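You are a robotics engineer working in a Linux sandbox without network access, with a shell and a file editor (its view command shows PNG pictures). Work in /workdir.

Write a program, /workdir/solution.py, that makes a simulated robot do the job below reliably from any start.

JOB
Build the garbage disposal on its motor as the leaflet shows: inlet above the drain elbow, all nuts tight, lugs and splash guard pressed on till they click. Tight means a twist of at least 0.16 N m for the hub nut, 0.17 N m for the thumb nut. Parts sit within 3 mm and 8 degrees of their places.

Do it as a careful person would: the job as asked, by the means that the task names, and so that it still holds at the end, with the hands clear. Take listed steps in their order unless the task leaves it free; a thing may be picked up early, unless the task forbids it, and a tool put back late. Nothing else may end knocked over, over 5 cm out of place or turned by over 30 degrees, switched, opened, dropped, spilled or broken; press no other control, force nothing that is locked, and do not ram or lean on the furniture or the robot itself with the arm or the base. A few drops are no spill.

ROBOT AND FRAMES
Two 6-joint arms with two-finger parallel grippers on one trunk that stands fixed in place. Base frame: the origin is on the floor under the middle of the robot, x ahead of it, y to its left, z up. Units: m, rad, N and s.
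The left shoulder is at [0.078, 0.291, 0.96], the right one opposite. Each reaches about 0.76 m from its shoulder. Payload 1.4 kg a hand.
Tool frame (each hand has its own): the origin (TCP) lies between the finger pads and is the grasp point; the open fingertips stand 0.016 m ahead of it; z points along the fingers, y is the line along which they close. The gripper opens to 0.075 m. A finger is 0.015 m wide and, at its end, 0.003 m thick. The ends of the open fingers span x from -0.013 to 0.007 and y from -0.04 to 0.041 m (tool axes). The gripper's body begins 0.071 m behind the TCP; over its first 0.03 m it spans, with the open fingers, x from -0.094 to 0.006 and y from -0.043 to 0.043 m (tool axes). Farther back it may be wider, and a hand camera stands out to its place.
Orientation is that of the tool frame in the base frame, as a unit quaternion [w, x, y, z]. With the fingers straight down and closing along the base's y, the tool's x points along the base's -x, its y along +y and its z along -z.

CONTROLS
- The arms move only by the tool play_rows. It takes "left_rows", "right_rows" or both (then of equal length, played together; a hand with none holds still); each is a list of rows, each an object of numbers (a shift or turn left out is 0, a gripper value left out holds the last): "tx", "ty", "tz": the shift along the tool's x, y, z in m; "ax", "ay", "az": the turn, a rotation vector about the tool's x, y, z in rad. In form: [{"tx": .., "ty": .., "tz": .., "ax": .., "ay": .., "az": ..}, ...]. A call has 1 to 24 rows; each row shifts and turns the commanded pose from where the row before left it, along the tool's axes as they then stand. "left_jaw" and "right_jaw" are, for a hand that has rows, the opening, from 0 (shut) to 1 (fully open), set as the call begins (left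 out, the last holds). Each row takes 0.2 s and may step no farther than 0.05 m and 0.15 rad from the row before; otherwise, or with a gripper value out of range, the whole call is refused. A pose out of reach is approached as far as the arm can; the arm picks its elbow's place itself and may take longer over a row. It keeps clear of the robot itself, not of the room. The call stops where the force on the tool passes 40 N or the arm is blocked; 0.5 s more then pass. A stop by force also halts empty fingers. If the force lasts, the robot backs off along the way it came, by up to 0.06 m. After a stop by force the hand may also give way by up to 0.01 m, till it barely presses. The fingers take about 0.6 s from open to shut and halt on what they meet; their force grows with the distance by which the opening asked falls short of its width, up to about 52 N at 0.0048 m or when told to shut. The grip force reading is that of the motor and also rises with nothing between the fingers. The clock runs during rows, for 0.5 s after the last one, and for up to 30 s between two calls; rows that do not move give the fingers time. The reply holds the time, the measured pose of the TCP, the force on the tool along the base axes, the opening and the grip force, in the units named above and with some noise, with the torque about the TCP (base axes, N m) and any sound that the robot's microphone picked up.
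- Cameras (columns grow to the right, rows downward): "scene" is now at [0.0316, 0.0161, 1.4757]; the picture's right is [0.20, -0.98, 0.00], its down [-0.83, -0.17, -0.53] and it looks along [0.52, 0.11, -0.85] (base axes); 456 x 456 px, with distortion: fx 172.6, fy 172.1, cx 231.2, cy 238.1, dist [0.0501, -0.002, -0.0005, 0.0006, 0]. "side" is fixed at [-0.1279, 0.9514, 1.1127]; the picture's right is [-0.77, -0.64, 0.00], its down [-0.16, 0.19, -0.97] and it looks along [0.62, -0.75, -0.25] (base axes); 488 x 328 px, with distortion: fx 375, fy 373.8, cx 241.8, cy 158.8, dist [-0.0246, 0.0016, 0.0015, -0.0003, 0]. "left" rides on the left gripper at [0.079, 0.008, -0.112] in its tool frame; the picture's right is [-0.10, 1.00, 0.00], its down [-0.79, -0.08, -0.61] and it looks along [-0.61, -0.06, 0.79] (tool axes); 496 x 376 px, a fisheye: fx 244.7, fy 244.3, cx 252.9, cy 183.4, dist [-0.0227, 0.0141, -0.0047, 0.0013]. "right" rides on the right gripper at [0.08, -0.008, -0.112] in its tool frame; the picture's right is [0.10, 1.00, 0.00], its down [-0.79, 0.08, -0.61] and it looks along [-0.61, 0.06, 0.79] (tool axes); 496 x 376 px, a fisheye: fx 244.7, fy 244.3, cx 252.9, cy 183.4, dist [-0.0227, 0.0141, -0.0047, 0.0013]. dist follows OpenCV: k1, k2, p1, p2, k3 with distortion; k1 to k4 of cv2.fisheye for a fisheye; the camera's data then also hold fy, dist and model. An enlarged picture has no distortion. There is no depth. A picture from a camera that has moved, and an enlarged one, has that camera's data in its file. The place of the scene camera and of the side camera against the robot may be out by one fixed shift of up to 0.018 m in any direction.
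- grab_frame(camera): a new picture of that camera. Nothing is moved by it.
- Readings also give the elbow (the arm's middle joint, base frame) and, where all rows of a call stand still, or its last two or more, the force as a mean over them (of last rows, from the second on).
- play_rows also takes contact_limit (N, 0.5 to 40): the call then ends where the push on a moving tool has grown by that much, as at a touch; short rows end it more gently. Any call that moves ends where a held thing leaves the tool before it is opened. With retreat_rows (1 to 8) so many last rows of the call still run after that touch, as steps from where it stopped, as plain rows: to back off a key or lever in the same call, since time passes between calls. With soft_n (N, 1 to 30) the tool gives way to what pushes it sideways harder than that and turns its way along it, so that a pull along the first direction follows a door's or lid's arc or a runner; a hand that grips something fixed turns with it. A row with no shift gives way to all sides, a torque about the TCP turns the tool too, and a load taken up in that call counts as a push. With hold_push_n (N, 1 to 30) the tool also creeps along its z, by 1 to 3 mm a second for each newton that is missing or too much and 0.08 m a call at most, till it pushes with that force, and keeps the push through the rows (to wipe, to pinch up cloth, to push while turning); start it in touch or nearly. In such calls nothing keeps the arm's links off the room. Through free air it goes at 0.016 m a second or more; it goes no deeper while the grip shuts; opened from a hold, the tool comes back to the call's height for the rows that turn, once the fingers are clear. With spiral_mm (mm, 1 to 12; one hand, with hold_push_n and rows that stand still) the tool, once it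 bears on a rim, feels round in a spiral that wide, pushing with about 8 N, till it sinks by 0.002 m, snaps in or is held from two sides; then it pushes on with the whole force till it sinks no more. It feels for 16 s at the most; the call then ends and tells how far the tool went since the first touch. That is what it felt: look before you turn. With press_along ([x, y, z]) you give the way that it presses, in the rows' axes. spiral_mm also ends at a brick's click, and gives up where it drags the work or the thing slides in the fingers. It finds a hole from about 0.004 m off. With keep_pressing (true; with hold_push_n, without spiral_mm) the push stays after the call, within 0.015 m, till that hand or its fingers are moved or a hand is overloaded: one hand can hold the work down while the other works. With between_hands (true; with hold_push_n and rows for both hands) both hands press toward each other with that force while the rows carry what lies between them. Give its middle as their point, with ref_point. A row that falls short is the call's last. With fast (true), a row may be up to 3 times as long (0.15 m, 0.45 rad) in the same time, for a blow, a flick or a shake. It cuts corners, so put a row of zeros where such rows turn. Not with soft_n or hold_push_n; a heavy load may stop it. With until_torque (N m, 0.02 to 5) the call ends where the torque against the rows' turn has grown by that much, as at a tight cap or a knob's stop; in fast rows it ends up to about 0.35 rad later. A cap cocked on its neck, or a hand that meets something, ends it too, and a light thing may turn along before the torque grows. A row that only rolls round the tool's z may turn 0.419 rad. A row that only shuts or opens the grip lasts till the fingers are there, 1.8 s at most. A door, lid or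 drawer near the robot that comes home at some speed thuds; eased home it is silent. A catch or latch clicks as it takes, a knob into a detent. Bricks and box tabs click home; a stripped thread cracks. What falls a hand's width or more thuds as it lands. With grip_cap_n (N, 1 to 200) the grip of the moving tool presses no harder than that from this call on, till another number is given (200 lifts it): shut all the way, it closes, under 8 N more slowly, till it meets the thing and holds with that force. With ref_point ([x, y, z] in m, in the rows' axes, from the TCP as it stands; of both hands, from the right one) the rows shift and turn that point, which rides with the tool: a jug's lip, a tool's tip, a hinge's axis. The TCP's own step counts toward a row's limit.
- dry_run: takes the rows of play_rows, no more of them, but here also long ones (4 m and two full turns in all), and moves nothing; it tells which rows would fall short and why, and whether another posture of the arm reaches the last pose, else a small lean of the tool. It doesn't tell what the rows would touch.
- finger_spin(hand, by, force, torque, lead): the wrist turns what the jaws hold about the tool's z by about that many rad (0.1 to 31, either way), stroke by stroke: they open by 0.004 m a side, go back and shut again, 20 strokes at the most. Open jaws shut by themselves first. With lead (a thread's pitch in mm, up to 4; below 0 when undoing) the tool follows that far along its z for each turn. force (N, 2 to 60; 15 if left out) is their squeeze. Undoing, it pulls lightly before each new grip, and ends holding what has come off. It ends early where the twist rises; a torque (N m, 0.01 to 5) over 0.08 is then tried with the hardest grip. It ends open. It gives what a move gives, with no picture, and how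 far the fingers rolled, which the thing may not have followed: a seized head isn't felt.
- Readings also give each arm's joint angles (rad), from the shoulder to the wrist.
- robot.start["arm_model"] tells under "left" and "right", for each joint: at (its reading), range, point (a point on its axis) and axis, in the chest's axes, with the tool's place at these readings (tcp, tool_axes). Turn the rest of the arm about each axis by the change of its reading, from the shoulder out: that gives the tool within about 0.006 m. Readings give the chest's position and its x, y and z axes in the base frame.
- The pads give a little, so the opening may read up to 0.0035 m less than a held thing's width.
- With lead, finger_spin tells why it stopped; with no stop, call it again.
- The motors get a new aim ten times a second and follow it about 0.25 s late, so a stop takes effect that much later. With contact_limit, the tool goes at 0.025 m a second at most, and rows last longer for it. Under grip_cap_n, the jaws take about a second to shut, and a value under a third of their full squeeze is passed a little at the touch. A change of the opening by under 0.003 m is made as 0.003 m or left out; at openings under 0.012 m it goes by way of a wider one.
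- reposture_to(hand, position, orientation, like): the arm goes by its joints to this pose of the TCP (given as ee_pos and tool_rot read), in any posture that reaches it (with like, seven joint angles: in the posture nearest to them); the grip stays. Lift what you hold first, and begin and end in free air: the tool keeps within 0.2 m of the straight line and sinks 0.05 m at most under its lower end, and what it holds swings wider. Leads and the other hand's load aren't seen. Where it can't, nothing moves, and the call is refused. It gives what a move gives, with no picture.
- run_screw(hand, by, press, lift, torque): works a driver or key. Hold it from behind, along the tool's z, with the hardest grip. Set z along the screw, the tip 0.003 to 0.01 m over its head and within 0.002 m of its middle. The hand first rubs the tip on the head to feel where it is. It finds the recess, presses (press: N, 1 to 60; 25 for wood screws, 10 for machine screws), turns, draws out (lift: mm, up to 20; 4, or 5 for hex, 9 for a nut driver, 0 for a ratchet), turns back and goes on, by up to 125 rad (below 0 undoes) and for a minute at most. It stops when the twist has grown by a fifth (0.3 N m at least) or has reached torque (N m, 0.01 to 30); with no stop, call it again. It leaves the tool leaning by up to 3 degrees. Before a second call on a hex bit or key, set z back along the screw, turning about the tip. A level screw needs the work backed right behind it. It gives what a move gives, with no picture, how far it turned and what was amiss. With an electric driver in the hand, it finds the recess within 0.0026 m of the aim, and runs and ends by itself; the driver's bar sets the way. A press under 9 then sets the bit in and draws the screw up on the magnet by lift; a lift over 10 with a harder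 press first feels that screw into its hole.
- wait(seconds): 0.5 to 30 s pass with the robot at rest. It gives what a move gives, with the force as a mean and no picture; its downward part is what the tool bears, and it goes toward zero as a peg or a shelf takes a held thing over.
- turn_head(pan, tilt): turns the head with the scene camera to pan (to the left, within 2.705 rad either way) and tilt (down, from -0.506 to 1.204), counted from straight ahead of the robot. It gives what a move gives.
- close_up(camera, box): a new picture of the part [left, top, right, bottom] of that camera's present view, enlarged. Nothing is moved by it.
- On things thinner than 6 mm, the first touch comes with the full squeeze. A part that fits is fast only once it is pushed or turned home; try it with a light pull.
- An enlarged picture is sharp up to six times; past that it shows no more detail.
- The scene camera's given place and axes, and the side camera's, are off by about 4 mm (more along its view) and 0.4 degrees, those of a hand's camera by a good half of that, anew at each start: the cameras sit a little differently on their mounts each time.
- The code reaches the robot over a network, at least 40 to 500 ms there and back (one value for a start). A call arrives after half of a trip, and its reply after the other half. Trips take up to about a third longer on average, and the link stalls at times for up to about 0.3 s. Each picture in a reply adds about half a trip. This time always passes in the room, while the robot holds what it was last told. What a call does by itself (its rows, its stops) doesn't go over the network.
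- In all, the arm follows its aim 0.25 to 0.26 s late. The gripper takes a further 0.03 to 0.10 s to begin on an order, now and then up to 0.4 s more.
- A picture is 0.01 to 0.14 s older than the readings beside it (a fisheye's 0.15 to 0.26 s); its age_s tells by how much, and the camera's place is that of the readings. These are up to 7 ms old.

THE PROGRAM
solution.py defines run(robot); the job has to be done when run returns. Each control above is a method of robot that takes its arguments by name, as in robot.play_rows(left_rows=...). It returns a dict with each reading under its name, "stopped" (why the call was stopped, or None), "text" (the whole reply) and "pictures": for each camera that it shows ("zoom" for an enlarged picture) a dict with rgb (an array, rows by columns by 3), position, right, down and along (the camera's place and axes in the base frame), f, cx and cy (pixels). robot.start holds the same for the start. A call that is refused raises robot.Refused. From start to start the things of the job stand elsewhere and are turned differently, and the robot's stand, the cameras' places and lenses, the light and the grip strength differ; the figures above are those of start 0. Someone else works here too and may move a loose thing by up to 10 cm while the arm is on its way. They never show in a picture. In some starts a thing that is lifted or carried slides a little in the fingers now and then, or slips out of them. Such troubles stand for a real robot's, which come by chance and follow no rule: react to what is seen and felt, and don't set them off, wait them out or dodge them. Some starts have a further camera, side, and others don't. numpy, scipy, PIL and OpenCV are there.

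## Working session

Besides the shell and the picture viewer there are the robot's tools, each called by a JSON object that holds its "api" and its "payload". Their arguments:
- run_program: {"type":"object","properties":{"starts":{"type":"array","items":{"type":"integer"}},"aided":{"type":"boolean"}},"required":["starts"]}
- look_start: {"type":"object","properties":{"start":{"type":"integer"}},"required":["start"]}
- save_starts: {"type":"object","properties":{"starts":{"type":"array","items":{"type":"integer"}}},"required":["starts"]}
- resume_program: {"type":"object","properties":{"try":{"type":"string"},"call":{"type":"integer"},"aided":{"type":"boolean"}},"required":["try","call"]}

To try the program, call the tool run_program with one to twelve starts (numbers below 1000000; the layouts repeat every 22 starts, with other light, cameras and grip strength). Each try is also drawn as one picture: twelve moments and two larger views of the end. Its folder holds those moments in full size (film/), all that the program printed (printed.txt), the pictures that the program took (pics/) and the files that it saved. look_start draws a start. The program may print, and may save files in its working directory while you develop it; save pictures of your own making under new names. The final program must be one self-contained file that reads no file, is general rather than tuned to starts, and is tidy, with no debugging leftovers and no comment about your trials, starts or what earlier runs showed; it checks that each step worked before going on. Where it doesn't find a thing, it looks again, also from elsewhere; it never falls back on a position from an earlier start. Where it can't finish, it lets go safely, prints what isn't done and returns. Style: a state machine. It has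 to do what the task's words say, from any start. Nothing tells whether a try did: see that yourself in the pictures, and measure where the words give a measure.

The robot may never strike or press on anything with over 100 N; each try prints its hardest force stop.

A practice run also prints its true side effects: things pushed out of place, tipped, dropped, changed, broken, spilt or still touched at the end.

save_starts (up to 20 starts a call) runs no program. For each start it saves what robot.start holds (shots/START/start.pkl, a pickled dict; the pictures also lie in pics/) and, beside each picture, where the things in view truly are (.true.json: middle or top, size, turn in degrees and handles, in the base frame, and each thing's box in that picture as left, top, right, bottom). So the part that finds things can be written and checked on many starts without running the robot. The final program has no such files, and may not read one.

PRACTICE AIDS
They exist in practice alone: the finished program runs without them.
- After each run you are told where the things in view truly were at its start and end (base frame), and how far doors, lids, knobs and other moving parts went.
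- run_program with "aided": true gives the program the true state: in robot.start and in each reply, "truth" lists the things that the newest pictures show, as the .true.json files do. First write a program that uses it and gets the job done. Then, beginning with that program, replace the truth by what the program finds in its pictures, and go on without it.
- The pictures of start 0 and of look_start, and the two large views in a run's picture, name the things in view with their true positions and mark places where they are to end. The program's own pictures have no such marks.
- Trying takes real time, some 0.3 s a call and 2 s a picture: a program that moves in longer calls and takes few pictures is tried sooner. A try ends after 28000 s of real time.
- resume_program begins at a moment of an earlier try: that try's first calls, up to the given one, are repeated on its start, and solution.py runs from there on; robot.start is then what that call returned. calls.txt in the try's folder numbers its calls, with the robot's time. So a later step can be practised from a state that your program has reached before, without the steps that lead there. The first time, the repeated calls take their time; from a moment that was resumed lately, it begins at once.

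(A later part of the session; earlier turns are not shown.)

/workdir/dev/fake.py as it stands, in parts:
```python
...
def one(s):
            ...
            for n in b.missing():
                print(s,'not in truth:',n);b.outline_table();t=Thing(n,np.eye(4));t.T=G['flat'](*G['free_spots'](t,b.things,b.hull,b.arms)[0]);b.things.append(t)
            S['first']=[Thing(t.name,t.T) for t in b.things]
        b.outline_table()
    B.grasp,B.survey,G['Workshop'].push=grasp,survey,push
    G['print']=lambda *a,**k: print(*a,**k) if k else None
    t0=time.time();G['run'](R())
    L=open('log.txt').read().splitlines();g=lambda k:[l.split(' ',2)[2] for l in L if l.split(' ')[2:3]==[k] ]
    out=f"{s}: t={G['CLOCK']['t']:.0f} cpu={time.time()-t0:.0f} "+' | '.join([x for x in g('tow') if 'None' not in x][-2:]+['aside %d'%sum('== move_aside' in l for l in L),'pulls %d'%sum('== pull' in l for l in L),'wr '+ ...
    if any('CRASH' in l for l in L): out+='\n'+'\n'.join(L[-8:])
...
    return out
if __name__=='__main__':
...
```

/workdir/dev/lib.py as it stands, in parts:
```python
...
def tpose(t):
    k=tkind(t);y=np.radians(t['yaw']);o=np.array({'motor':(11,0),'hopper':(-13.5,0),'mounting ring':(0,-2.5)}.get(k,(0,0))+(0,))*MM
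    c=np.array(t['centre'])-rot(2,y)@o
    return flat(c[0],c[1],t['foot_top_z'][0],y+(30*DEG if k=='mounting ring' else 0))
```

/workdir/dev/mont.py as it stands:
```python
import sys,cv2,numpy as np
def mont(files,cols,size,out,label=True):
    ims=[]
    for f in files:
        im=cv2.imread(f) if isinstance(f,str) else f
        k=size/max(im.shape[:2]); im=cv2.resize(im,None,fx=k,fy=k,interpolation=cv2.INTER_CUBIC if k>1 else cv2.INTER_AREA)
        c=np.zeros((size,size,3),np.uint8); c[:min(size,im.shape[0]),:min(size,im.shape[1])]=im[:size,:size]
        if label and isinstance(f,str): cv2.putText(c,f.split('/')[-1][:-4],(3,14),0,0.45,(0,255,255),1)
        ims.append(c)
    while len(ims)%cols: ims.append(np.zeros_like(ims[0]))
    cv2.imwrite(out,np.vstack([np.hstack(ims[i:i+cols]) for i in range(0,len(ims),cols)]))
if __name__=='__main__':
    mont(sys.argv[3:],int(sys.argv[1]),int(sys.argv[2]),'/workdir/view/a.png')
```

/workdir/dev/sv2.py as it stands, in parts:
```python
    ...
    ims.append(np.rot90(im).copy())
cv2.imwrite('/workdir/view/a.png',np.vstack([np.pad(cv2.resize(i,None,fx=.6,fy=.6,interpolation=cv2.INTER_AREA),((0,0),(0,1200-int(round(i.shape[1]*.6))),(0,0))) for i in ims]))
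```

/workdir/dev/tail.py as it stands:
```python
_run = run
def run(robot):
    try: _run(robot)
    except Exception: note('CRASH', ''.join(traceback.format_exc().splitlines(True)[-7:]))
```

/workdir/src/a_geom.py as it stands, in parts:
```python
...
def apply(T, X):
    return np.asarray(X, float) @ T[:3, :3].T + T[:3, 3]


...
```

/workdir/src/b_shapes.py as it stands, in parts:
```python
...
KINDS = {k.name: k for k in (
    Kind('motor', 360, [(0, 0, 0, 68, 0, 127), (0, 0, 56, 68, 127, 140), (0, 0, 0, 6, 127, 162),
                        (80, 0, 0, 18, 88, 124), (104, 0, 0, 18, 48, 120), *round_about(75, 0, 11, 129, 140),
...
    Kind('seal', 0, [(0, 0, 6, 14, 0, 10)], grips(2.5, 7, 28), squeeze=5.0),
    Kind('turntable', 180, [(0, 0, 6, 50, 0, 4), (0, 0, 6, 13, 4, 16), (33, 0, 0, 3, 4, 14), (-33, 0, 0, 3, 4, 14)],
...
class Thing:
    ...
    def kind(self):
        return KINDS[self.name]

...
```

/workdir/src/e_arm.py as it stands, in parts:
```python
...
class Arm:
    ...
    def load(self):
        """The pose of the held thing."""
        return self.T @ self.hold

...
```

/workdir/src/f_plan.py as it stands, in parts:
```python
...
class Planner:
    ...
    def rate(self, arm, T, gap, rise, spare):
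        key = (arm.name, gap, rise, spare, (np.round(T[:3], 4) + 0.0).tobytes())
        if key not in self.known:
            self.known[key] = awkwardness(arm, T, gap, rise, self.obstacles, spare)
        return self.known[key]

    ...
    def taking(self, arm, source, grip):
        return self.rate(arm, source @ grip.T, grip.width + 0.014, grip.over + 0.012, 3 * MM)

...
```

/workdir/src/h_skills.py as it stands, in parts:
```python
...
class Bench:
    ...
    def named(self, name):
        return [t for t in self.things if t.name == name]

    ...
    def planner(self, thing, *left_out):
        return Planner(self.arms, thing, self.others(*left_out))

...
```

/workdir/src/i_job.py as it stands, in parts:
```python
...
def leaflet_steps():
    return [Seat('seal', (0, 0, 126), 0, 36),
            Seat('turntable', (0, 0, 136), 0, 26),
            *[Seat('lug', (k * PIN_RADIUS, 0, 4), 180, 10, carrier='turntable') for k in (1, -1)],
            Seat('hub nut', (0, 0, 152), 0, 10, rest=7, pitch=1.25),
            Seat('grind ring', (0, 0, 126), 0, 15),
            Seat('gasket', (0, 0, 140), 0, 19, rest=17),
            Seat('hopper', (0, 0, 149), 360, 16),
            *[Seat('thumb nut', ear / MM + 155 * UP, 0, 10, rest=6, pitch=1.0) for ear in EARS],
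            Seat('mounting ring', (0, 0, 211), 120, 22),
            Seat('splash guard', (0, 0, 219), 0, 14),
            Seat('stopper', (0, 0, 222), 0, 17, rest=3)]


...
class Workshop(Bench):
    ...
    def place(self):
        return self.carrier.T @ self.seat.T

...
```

```bash
cd /workdir; python3 - <<'E'
p='/workdir/dev/fake.py';s=open(p).read()
s=s.replace("    pickle.dump([(t.name,t.T) for t in S['first']],open('first.pkl','wb'))\n","""    j=S['job'];pickle.dump(([(t.name,t.T) for t in S['first']],[(t.name,t.T) for t in j.things],j.hull),open('first.pkl','wb'))
    if j.seat:
        for t in j.named(j.seat.name):
            if t.loose:
                P=j.planner(t);goals=G['turns'](G['raised'](j.place,j.seat.rest),j.seat.period)
                out+='\\n     '+t.name+' '+' '.join('%s take %.1f r%.3f place %.1f r%.3f;'%(a.name,min(P.taking(a,t.T,g) for g in t.kind.grips),np.hypot(*(t.at-a.base)[:2]),min(P.rate(a,T@g.T,g.width+.006,j.seat.entry+.015-j.seat.rest,.008) for g in t.kind.grips for T in goals),np.hypot(*(j.place[:3,3]-a.base)[:2])) for a in j.arms)
""")
s=s.replace("""+[x[5:] for x in g('plan') if 'True' not in x or float(x.split()[-2])>4]+g('SETBACK')[:3]+g('END'))""","""+list(dict.fromkeys([x[5:] for x in g('plan') if 'True' not in x or float(x.split()[-2])>4.5]+g('SETBACK')))+[x[:20] for x in g('END')]).replace(' 740.0','').replace(' l0.0','').replace('.0 ',' ')""")
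s=s.replace("if 'None' not in x][-2:]","if 'None' not in x][-1:]")
open(p,'w').write(s)
E
cat > dev/fkplot.py <<'E'
from lib import *
AB={'motor':'M','seal':'se','turntable':'T','lug':'l','hub nut':'h','grind ring':'G','gasket':'Ga','hopper':'H','thumb nut':'t','mounting ring':'R','splash guard':'S','stopper':'st','leaflet':''}
K=330
def px(p): return (int(300-K*p[1]),int(310-K*p[0]))
ims=[]
for s in sys.argv[1].split(','):
    a,b,hull=pickle.load(open(f'/tmp/fk/{s}/first.pkl','rb'));im=np.full((320,600,3),255,np.uint8)
    for sd in(1,-1):
        for r,c in((.48,(200,255,200)),(.68,(200,200,255))): cv2.circle(im,px((.06,.3*sd)),int(r*K),c,1)
    cv2.rectangle(im,px((.166,.44)),px((0,-.44)),(220,220,220),-1);cv2.polylines(im,[np.array([px(p) for p in hull])],True,(0,200,200))
    for L,old in((a,1),(b,0)):
        for n,T in L:
            for x,y,ri,ro,z0,z1 in KINDS[n].tubes[:8 if n=='leaflet' else None]: cv2.circle(im,px(apply(T,(x,y,0))),max(1,int(ro*K)),(205,205,205) if old else (0,0,200) if n=='motor' else (120,60,0),1,cv2.LINE_AA)
            if T[2,3]<.76: u=px(T[:3,3]);cv2.putText(im,AB[n],(u[0]-5,u[1]+(4 if KINDS[n].radius>.03 else -5)),0,.4,(170,170,170) if old else (0,0,0),1)
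    cv2.putText(im,s,(3,310),0,.6,(0,0,0),1);im[0]=im[:,0]=0;ims.append(im)
if len(ims)%2: ims.append(0*ims[0])
cv2.imwrite('/workdir/view/a.png',np.vstack([np.hstack(ims[i:i+2]) for i in range(0,len(ims),2)]))
E
python3 dev/fake.py 1,2,3,5,6,9,11,17,18,19 | grep '^   '; python3 dev/fkplot.py 1,2,3,5,6,9,11,17,18,19
```

```text
     thumb nut left take inf r0.457 place 0.1 r0.368; right take inf r0.339 place 0.1 r0.324;
     lug left take inf r0.556 place 2.3 r0.405; right take inf r0.806 place inf r0.758;
     hopper left take inf r0.721 place 0.0 r0.425; right take inf r0.985 place 0.0 r0.439;
     thumb nut left take inf r0.414 place 0.8 r0.474; right take inf r0.400 place 0.1 r0.473;
     hub nut left take inf r0.284 place 0.4 r0.340; right take inf r0.669 place 2.5 r0.664;
     lug left take inf r0.588 place 2.3 r0.402; right take inf r0.887 place inf r0.729;
     hopper left take inf r0.874 place inf r0.796; right take inf r0.724 place 0.0 r0.444;
     stopper left take inf r0.609 place 0.1 r0.578; right take inf r0.260 place 0.0 r0.335;
     hopper left take inf r0.713 place 0.0 r0.369; right take inf r0.950 place 0.0 r0.512;
```

View /workdir/view/a.png

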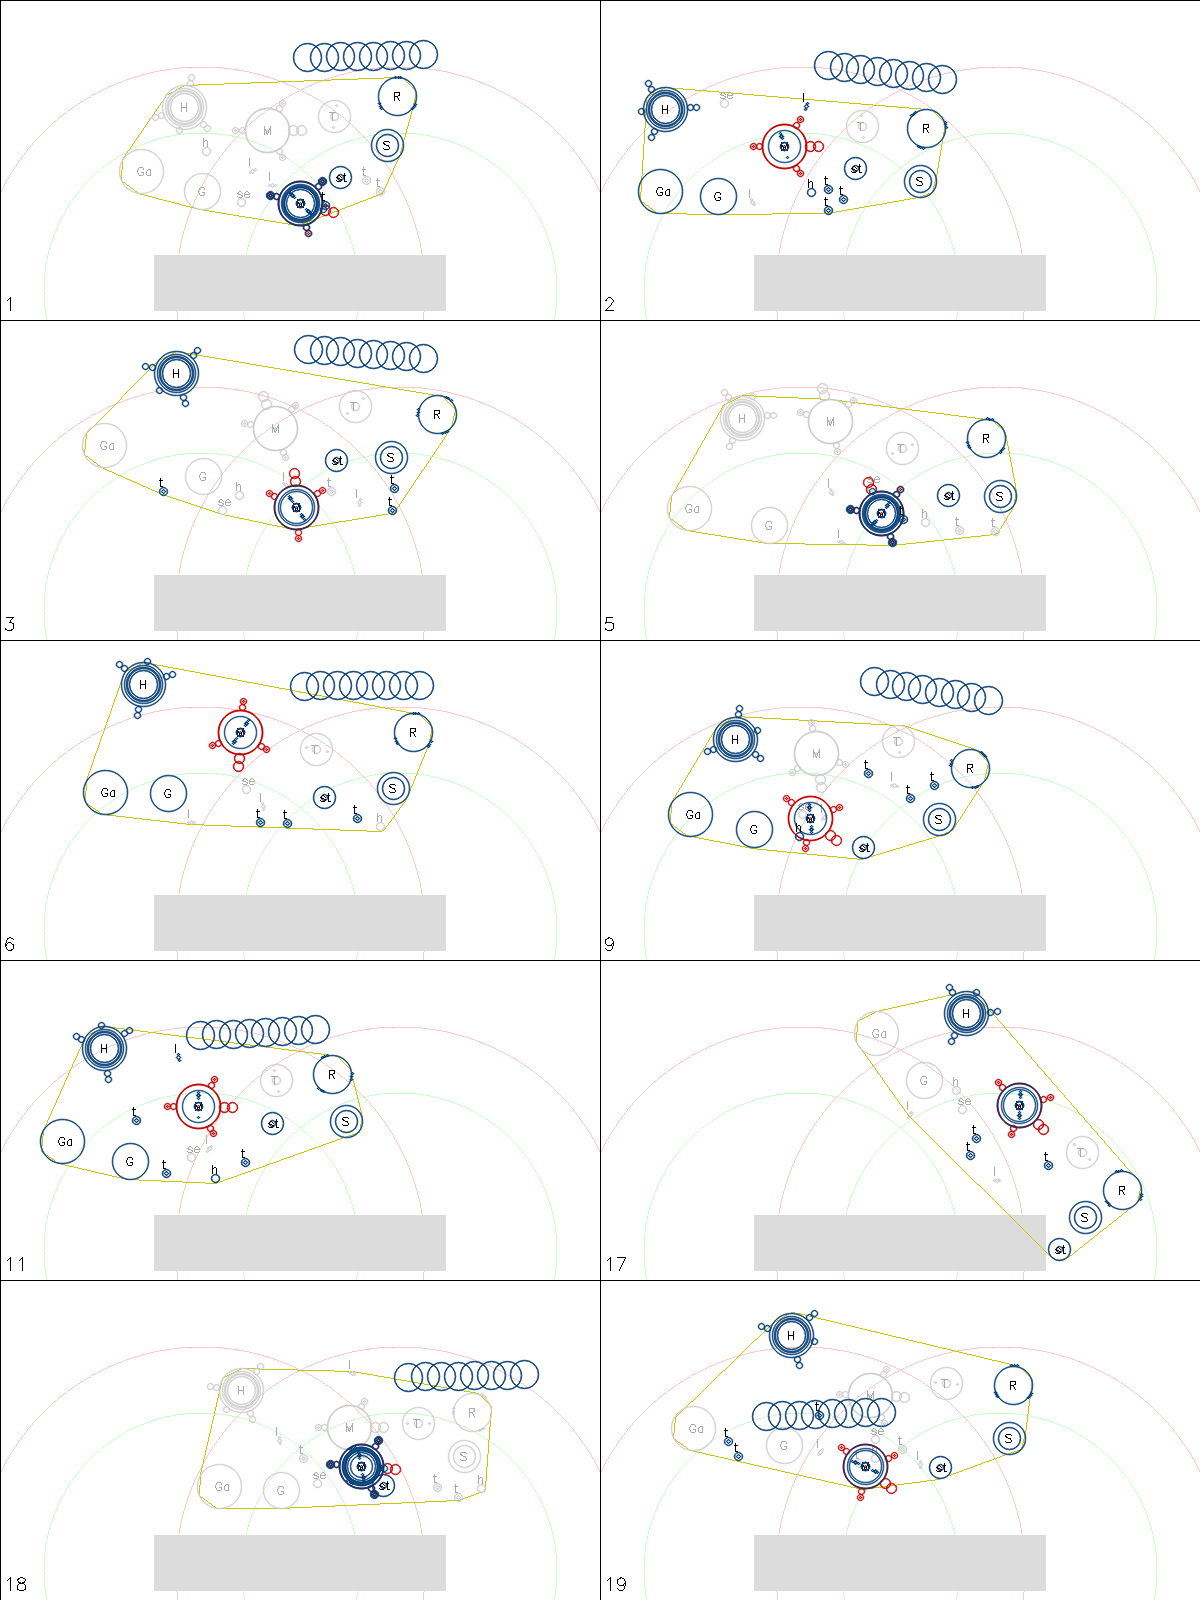

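```bash
cd /workdir; ls; wc -l src/*.py dev/*.py; cat build.sh; cat dev/cfg.json
```

```text
build.sh
dev
lg.sh
pics
res.sh
runs
shots
solution.py
src
start0
view
   190 src/a_geom.py
   199 src/b_shapes.py
   287 src/c_vision.py
   108 src/d_kin.py
   173 src/e_arm.py
   377 src/f_plan.py
   242 src/g_survey.py
   252 src/h_skills.py
   492 src/i_job.py
    25 dev/e1.py
    25 dev/e1b.py
    63 dev/fake.py
    17 dev/fkplot.py
     6 dev/g1.py
    19 dev/g2.py
    63 dev/g3.py
    69 dev/harness.py
    11 dev/k1.py
    28 dev/kin0.py
    29 dev/lay.py
    13 dev/leaf.py
    25 dev/lib.py
    56 dev/models.py
    13 dev/mont.py
    12 dev/overview.py
    21 dev/r1.py
    18 dev/s1.py
    16 dev/show1.py
    14 dev/sv0.py
     8 dev/sv1.py
    33 dev/sv2.py
    10 dev/t1.py
    33 dev/t2.py
    33 dev/t3.py
    22 dev/t4.py
     4 dev/tail.py
    38 dev/x1.py
    16 dev/x2.py
    12 dev/x3.py
    19 dev/x4.py
    11 dev/x_arm.py
    53 dev/x_base.py
    23 dev/x_e1.py
    26 dev/x_e1b.py
  3204 total
#!/bin/bash
# build.sh dev [extra files] | final
cd /workdir
if [ "$1" = final ]; then cat src/*.py | grep -v '#DBG' > solution.py; else shift; cat src/*.py dev/harness.py "$@" dev/tail.py > solution.py; fi
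python3 -m pyflakes solution.py 2>/dev/null | grep -v 'imported but unused'; python3 -c "compile(open('solution.py').read(),'s','exec')"
{}
```

```bash
cd /workdir; cat src/a_geom.py src/b_shapes.py
```

```text
"""Builds the garbage disposal on its motor, in the order of the leaflet."""
import contextlib
import copy
import itertools

import cv2
import numpy as np
from scipy.spatial.transform import Rotation

cv2.setNumThreads(1)
MM = 0.001
DEG = np.pi / 180
UP = np.array([0.0, 0.0, 1.0])
FINGERS_DOWN = np.diag([-1.0, 1.0, -1.0])
TABLE_Z = 0.74


# ---------------------------------------------------------------- poses

def rot(axis, angle):
    c, s = np.cos(angle), np.sin(angle)
    i, j = (axis + 1) % 3, (axis + 2) % 3
    R = np.eye(3)
    R[i, i], R[i, j], R[j, i], R[j, j] = c, -s, s, c
    return R


def rot_exp(v):
    return cv2.Rodrigues(np.asarray(v, float))[0]


def rot_log(R):
    return Rotation.from_matrix(R).as_rotvec()


def pose(p=(0, 0, 0), R=None):
    T = np.eye(4)
    T[:3, 3] = p
    if R is not None:
        T[:3, :3] = R
    return T


def flat(x, y, z=TABLE_Z, yaw=0.0):
    return pose((x, y, z), rot(2, yaw))


def inv(T):
    return pose(-T[:3, :3].T @ T[:3, 3], T[:3, :3].T)


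def apply(T, X):
    return np.asarray(X, float) @ T[:3, :3].T + T[:3, 3]


def nudge(T, d):
    """T shifted by d[:3] and turned about its own origin by d[3:], both in the outer axes."""
    return pose(T[:3, 3] + d[:3], rot_exp(d[3:]) @ T[:3, :3])


def apart(A, B):
    """The nudge that takes B to A."""
    return np.r_[A[:3, 3] - B[:3, 3], rot_log(A[:3, :3] @ B[:3, :3].T)]


def shifted(T, d):
    return pose(T[:3, 3] + d, T[:3, :3])


def raised(T, height):
    return shifted(T, height * UP)


def blend(A, B, share):
    return nudge(A, share * apart(B, A))


def level(T, z=None):
    """T set upright, at the height z if one is given."""
    return flat(T[0, 3], T[1, 3], T[2, 3] if z is None else z, yaw_of(T))


def yaw_of(T):
    return np.arctan2(T[1, 0] - T[0, 1], T[0, 0] + T[1, 1])


def lean_of(T):
    return np.arccos(np.clip(T[2, 2], -1, 1))


def wrap(a, period=2 * np.pi):
    return (a + period / 2) % period - period / 2


def heading(a):
    return np.array([np.cos(a), np.sin(a), 0.0])


def bearing(v):
    return np.arctan2(v[1], v[0])


def skew(v):
    return np.array([[0, -v[2], v[1]], [v[2], 0, -v[0]], [-v[1], v[0], 0]])


def norm(v, axis=-1):
    return np.linalg.norm(v, axis=axis)


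def spread(shift, turn):
    """Covariance of a nudge, from its deviations in mm and degrees (one number or three each)."""
    return np.diag(np.r_[np.broadcast_to(shift, 3) * MM, np.broadcast_to(turn, 3) * DEG] ** 2)


def carried(cov, source, target):
    """The covariance of a nudge about the point source, as one about the point target."""
    A = np.eye(6)
    A[:3, 3:] = -skew(target - source)
    return A @ cov @ A.T


# ---------------------------------------------------------------- meshes

class Mesh:
    """A solid made of sheets of quads. A sheet is a grid [ring, corner, xyz] in mm, closed round the rings."""

    def __init__(self, *sheets):
        quads, ends, normals = [], [], []
        for G in sheets:
            G = G * MM
            H = np.roll(G, -1, axis=1)
            Q = np.stack([G[:-1], H[:-1], H[1:], G[1:]], axis=2)
            N = np.cross(Q[:, :, 2] - Q[:, :, 0], Q[:, :, 3] - Q[:, :, 1])
            N /= norm(N)[..., None] + 1e-18
            quads.append(np.concatenate([Q, N[:, :, None]], axis=2).reshape(-1, 5, 3))
            closed = np.allclose(G[0], G[-1])
            below = np.concatenate([N[-1:] if closed else -N[:1], N])
            above = np.concatenate([N, -N[-1:]])
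            rings = slice(0, len(G) - closed)
            ends += [np.stack([G, H], axis=2)[rings], np.stack([G[:-1], G[1:]], axis=2)]
            normals += [np.stack([below, above], axis=2)[rings], np.stack([np.roll(N, 1, axis=1), N], axis=2)]
        quads = np.concatenate(quads)
        self.quads, self.quad_normals = quads[:, :4], quads[:, 4]
        self.ends = np.concatenate([e.reshape(-1, 2, 3) for e in ends])
        self.normals = np.concatenate([n.reshape(-1, 2, 3) for n in normals])
        self.crease = (self.normals[:, 0] * self.normals[:, 1]).sum(1) < np.cos(28 * DEG)
        corners = self.quads.reshape(-1, 3)
        self.middle = np.array([0, 0, (corners[:, 2].min() + corners[:, 2].max()) / 2])
        self.radius = norm(corners - self.middle).max()


def joined(solids):
    """One mesh from (mesh, pose) pairs."""
    whole = copy.copy(solids[0][0])
    for name in ('quads', 'ends'):
        setattr(whole, name, np.concatenate([apply(T, getattr(m, name)) for m, T in solids]))
    for name in ('quad_normals', 'normals'):
        setattr(whole, name, np.concatenate([getattr(m, name) @ T[:3, :3].T for m, T in solids]))
    whole.crease = np.concatenate([m.crease for m, T in solids])
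    return whole


def lathe(profile, n=48, at=(0, 0, 0), shape=1.0, phase=0.0):
    """A sheet turned about z from (radius, height) points that run up the outside."""
    r, z = np.array(profile, float).T
    a = phase + np.arange(n) * 2 * np.pi / n
    r = r[:, None] * (shape * np.ones(n))
    return np.stack([r * np.cos(a), r * np.sin(a), z[:, None] * np.ones(n)], axis=2) + at


def block(x0, x1, y0, y1, z0, z1):
    ring = np.array([[x1, y0], [x1, y1], [x0, y1], [x0, y0]], float)
    mid = np.tile(ring.mean(0), (4, 1))
    return np.stack([np.c_[xy, np.full(4, z)] for xy, z in ((mid, z0), (ring, z0), (ring, z1), (mid, z1))])


def turned(sheet, degrees, axis=2):
    return sheet @ rot(axis, degrees * DEG).T


def tube(path, radius, n=16):
    """A pipe along (x, z) points in the plane y = 0."""
    path = np.array(path, float)
    t = np.gradient(path, axis=0)
    t /= norm(t)[:, None]
    a = np.arange(n) * 2 * np.pi / n
    c, s = radius * np.cos(a), radius * np.sin(a)
    G = np.stack([path[:, :1] + t[:, 1:] * c, np.tile(s, (len(path), 1)), path[:, 1:] - t[:, :1] * c], axis=2)
    return np.concatenate([G, np.tile(G[-1].mean(0), (1, n, 1))])


# ---------------------------------------------------------------- the shapes of the parts (mm, standing on z = 0)

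STUD_RADIUS = 94.0
STUD_ANGLES = (60, 180, 300)
PIN_RADIUS = 33.0
BEND = np.arange(0, 91, 15) * DEG
ELBOW = tube([(55, 106), (78, 106), *zip(83 + 21 * np.sin(BEND), 85 + 21 * np.cos(BEND)), (104, 80), (104, 48)], 17.8)
INLET = turned(lathe([(7.5, 40), (7.5, 75), (9.75, 75), (9.75, 81.6), (0, 81.6)], 20), 90, 1) + [0, 0, 41]
PIPES = {'motor': Mesh(ELBOW), 'hopper': Mesh(INLET)}


def ring_profile(inner, outer, height, chamfer):
    return [(inner, 0), (outer - chamfer, 0), (outer, chamfer), (outer, height - chamfer),
            (outer - chamfer, height), (inner, height), (inner, 0)]


def motor_mesh():
    ear = [(0, 129), (11, 129), (11, 140), (9, 140), (9, 149), (2.8, 149), (2.8, 164.4), (2.2, 165), (0, 165)]
    return Mesh(lathe([(63, 2), (63, 112), (68, 112), (68, 140), (55.9, 140), (55.9, 127), (0, 127)], 64),
                lathe([(6, 127), (6, 151), (5, 152), (4, 152), (4, 161), (3, 162), (0, 162)], 20),
                *[turned(lathe(ear, 20, (STUD_RADIUS, 0, 0)), a) for a in STUD_ANGLES],
                *[turned(block(62, 91, -10.4, 10.4, 129, 139.8), a) for a in STUD_ANGLES],
                ELBOW)


def turntable_mesh():
    pin = [(3, 4), (3, 13.2), (2.2, 14), (0, 14)]
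    return Mesh(lathe([(49.5, 0), (50, 0.5), (50, 3.5), (49.5, 4), (13, 4), (13, 15), (12, 16), (6.4, 16), (6.4, 0)]),
                *[lathe(pin, 16, (k * PIN_RADIUS, 0, 0)) for k in (1, -1)],
                *[turned(lathe([(2.35, 4.2), (0, 4.2)], 12, (0, 41, 0)), a + 20 * k)
                  for a in (0, 180) for k in range(-2, 3)])


def hopper_mesh():
    wall = [(68, 0), (68, 5.8), (59.7, 5.8), (59.7, 26.5), (43.7, 58.2), (49, 58.2), (49, 62), (43.5, 62),
            (43.5, 84), (40, 84), (40, 62), (52, 20)]
    eye = [(3.65, 0), (12, 0), (12, 6), (3.65, 6), (3.65, 0)]
    return Mesh(lathe(wall), INLET,
                *[turned(lathe(eye, 24, (STUD_RADIUS, 0, 0)), a) for a in STUD_ANGLES],
                *[turned(block(62, 88, -10, 10, 0, 5.8), a) for a in STUD_ANGLES])


def thumb_nut_mesh():
    knob = [(8.5, 15), (12.5, 15), (12.5, 27), (11.5, 28), (3.4, 28), (3.4, 15)]
    return Mesh(lathe(knob, 48, shape=np.tile([1, 1, 0.92, 0.92], 12)), lathe([(0, 0), (8.5, 0), (8.5, 15)], 24))


MESHES = {
    'motor': motor_mesh(),
    'seal': Mesh(lathe(ring_profile(6.4, 14, 10, 1), 32)),
    'turntable': turntable_mesh(),
    'lug': Mesh(lathe([(3.4, 0), (6.5, 0), (6.5, 11), (3.4, 11), (3.4, 0)], 24),
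                block(4.5, 13, -4.5, 4.5, 0.2, 10.6), block(-13, -4.5, -4.5, 4.5, 0.2, 10.6)),
    'hub nut': Mesh(lathe([(4.3, 0), (13, 0), (13, 12), (12, 13), (4.3, 13), (4.3, 0)], 6)),
    'grind ring': Mesh(lathe([(51.4, 0), (55.3, 0), (55.3, 30.8), (54.1, 32), (51.4, 32), (51.4, 0)], 64)),
    'gasket': Mesh(lathe(ring_profile(56, 67, 9, 1), 64)),
    'hopper': hopper_mesh(),
    'thumb nut': thumb_nut_mesh(),
    'mounting ring': Mesh(lathe(ring_profile(44.3, 58, 4.2, 0.5), 64),
                          *[turned(block(55.8, 62.4, -12, 12, 0.5, 16), a) for a in (0, 120, 240)]),
    'splash guard': Mesh(lathe([(48.7, 0), (50, 1.3), (50, 18), (48, 20), (38, 20), (36, 18), (36, 3), (10.6, 2)])),
    'stopper': Mesh(lathe([(0, 0.3), (35, 0.3), (35, 8), (34, 9), (0, 9)]),
                    lathe([(5.8, 9), (5.8, 18.5), (11, 18.5), (11, 28), (9, 30), (0, 30)], 32)),
    'leaflet': Mesh(turned(block(0, 1, -210, 210, 0, 300), 30, 1) + [0, 0, 3]),
}

# A finger, from its base to its tip: z, then x of the back and the front, then y of the inner and the outer face.
FINGER = np.array([[-63, -62, 7.3, 3.9, 23.1], [-51.3, -62, 7.2, 3.2, 23.1], [-45.8, -62, 7.2, 2.8, 20.8],
                   [-34.3, -45.4, 7.1, 2.1, 16.1], [-12.9, -27.1, 7.0, 0.8, 7.3], [13.9, -5.0, 6.9, 0.0, 2.6]])
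PALM = Mesh(block(-94, 6, -43, 43, -101, -64))


def fingers_mesh(gap):
    z, back, front, inner, outer = FINGER.T
    corners = [(front, inner, z), (front, outer, z), (back, outer, z), (back, inner - (front - back) / 160, z)]
    G = np.array(corners).transpose(2, 0, 1) + [0, gap / MM / 2 if gap > 0.5 * MM else -1.1, 0]
    G = np.concatenate([G, np.tile(G[-1].mean(0), (1, 4, 1))])
    return Mesh(G, (G * [1, -1, 1])[:, ::-1])


# ---------------------------------------------------------------- how the parts are handled

def tool_axes(yaw, tilt=0.0):
    """Fingers down, closing on a level line; their back faces the heading yaw, and the tips lean that way by tilt."""
    return rot(2, yaw) @ rot(1, -tilt) @ FINGERS_DOWN


class Grip:
    """A pose T of the TCP in a part's frame, with the pads round the point at (mm) and the tips at the height floor.
    They have to rise by over to be clear of the part."""

    def __init__(self, at, yaw, tilt, floor, depth, width, over=0):
        R = tool_axes(yaw, tilt)
        pad = R @ [1 - 0.18 * depth, 0, 16 - 0.5 * depth]
        lowest = min((R @ [x, 0, 16])[2] for x in (-5, 7))
        self.T = pose(np.array([at[0] - pad[0], at[1] - pad[1], floor - lowest]) * MM, R)
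        self.tilt, self.width, self.floor, self.over = tilt, width * MM, floor * MM, over * MM
        self.blame = 0.0


def grips(floor, depth, width, radius=0.0, every=15, first=0):
    """Grips across a part's middle or, with a radius, on its wall."""
    return [Grip(radius * heading(a), a + turn, tilt * DEG, floor, depth, width)
            for a in np.arange(first, 360, every) * DEG
            for turn in ((np.pi / 2, -np.pi / 2) if radius else (0,))
            for tilt in (-12, 0, 8, 15, 22, 30, 38, 44, 50)]


def round_about(radius, *tube_sizes):
    return [(*(radius * heading(a * DEG))[:2], *tube_sizes) for a in STUD_ANGLES]


class Kind:
    """A sort of part. Its bulk is upright tubes (x, y, inner and outer radius, bottom, top; mm), and it looks the
    same after a turn by period (0: after any turn)."""

    def __init__(self, name, period, tubes, holds=(), squeeze=200.0):
        self.name, self.mesh, self.period = name, MESHES[name], period * DEG
        self.grips, self.squeeze = holds, squeeze
        self.tubes = np.array(tubes, float) * MM
        self.radius = (norm(self.tubes[:, :2]) + self.tubes[:, 3]).max()
        self.height, self.foot = self.tubes[:, 5].max(), self.tubes[0, 3]
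        for grip in holds:
            grip.over = self.height - grip.floor
        around = np.array([heading(a) for a in np.arange(0, 360, 20) * DEG])
        self.points = np.concatenate([around * t[3] + (t[0], t[1], z) for t in self.tubes for z in t[4:]])


KINDS = {k.name: k for k in (
    Kind('motor', 360, [(0, 0, 0, 68, 0, 127), (0, 0, 56, 68, 127, 140), (0, 0, 0, 6, 127, 162),
                        (80, 0, 0, 18, 88, 124), (104, 0, 0, 18, 48, 120), *round_about(75, 0, 11, 129, 140),
                        *round_about(STUD_RADIUS, 0, 11, 129, 149), *round_about(STUD_RADIUS, 0, 3, 149, 165)]),
    Kind('seal', 0, [(0, 0, 6, 14, 0, 10)], grips(2.5, 7, 28), squeeze=5.0),
    Kind('turntable', 180, [(0, 0, 6, 50, 0, 4), (0, 0, 6, 13, 4, 16), (33, 0, 0, 3, 4, 14), (-33, 0, 0, 3, 4, 14)],
         grips(6.5, 9, 26)),
    Kind('lug', 180, [(x, 0, 0, r, 0, 11) for x, r in ((0, 6.5), (9, 5), (-9, 5))],
         grips(2.5, 8, 13, every=180) + grips(2.5, 8, 26, every=180, first=90)),
    Kind('hub nut', 60, [(0, 0, 0, 13, 0, 13)], grips(4, 12, 23, every=60, first=30)),
    Kind('grind ring', 0, [(0, 0, 51, 55.5, 0, 32)], grips(19, 13, 4, 53.4)),
    Kind('gasket', 0, [(0, 0, 56, 67, 0, 9)], grips(3, 6, 11, 61.5), squeeze=25.0),
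    Kind('hopper', 360, [(0, 0, 0, 68, 0, 6), (0, 0, 0, 60, 6, 34), (0, 0, 0, 53, 34, 48), (0, 0, 40, 49, 48, 62),
                         (0, 0, 40, 43.5, 62, 84), (72, 0, 0, 11, 31, 51), *round_about(75, 0, 10, 0, 6),
                         *round_about(STUD_RADIUS, 0, 12, 0, 6)], grips(68, 16, 3.5, 41.75)),
    Kind('thumb nut', 30, [(0, 0, 0, 8.5, 0, 15), (0, 0, 0, 12.5, 15, 28)], grips(15, 14, 24.5)),
    Kind('mounting ring', 120, [(0, 0, 44, 58, 0, 4.2)]
         + [(*(rot(2, a * DEG) @ (59, y, 0))[:2], 0, 5, 0, 16) for a in (0, 120, 240) for y in (-8, 0, 8)],
         grips(6, 10, 6.6, 59.1, every=120)),
    Kind('splash guard', 0, [(0, 0, 36, 50, 0, 20), (0, 0, 10, 36, 0, 3)], grips(7, 12, 14, 43), squeeze=30.0),
    Kind('stopper', 0, [(0, 0, 0, 35, 0, 9), (0, 0, 0, 11, 9, 30)], grips(16, 13, 22)),
    Kind('leaflet', 360, [(40 + 0.58 * z, y, 0, 45, 0, z + 53) for z in range(0, 265, 53) for y in range(-175, 176, 50)]),
)}
TOW_GRIPS = {
    'motor': [Grip(88 * heading(a * DEG), a * DEG + np.pi, tilt * DEG, 126, 14, 21, 39)
              for a in STUD_ANGLES for tilt in (10, 20, 30, 38)],
    'hopper': [Grip(STUD_RADIUS * heading(a * DEG), (a + b) * DEG + np.pi, tilt * DEG, 1, 5, 24, 10)
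               for a in STUD_ANGLES for b in range(-60, 61, 20) for tilt in (30, 38, 44, 50)]}


class Thing:
    """A thing in the room with its pose T. Once it is fitted on another one, it moves with that."""

    def __init__(self, name, T):
        self.name, self.on, self.local = name, None, T
        self.squash, self.sureness = 1.0, 0.0

    @property
    def T(self):
        return self.on.T @ self.local if self.on else self.local

    @T.setter
    def T(self, T):
        self.local = inv(self.on.T) @ T if self.on else T

    def fit_on(self, carrier):
        T = self.T
        self.on = carrier
        self.T = T

    @property
    def at(self):
        return self.T[:3, 3]

    @property
    def kind(self):
        return KINDS[self.name]

    @property
    def loose(self):
        return bool(self.kind.grips) and not self.on

    @property
    def mesh(self):
        return self.kind.mesh if self.squash == 1 else joined([(self.kind.mesh, np.diag([1, self.squash, 1, 1]))])

    @property
    def solid(self):
        return self.kind.mesh, self.T
```

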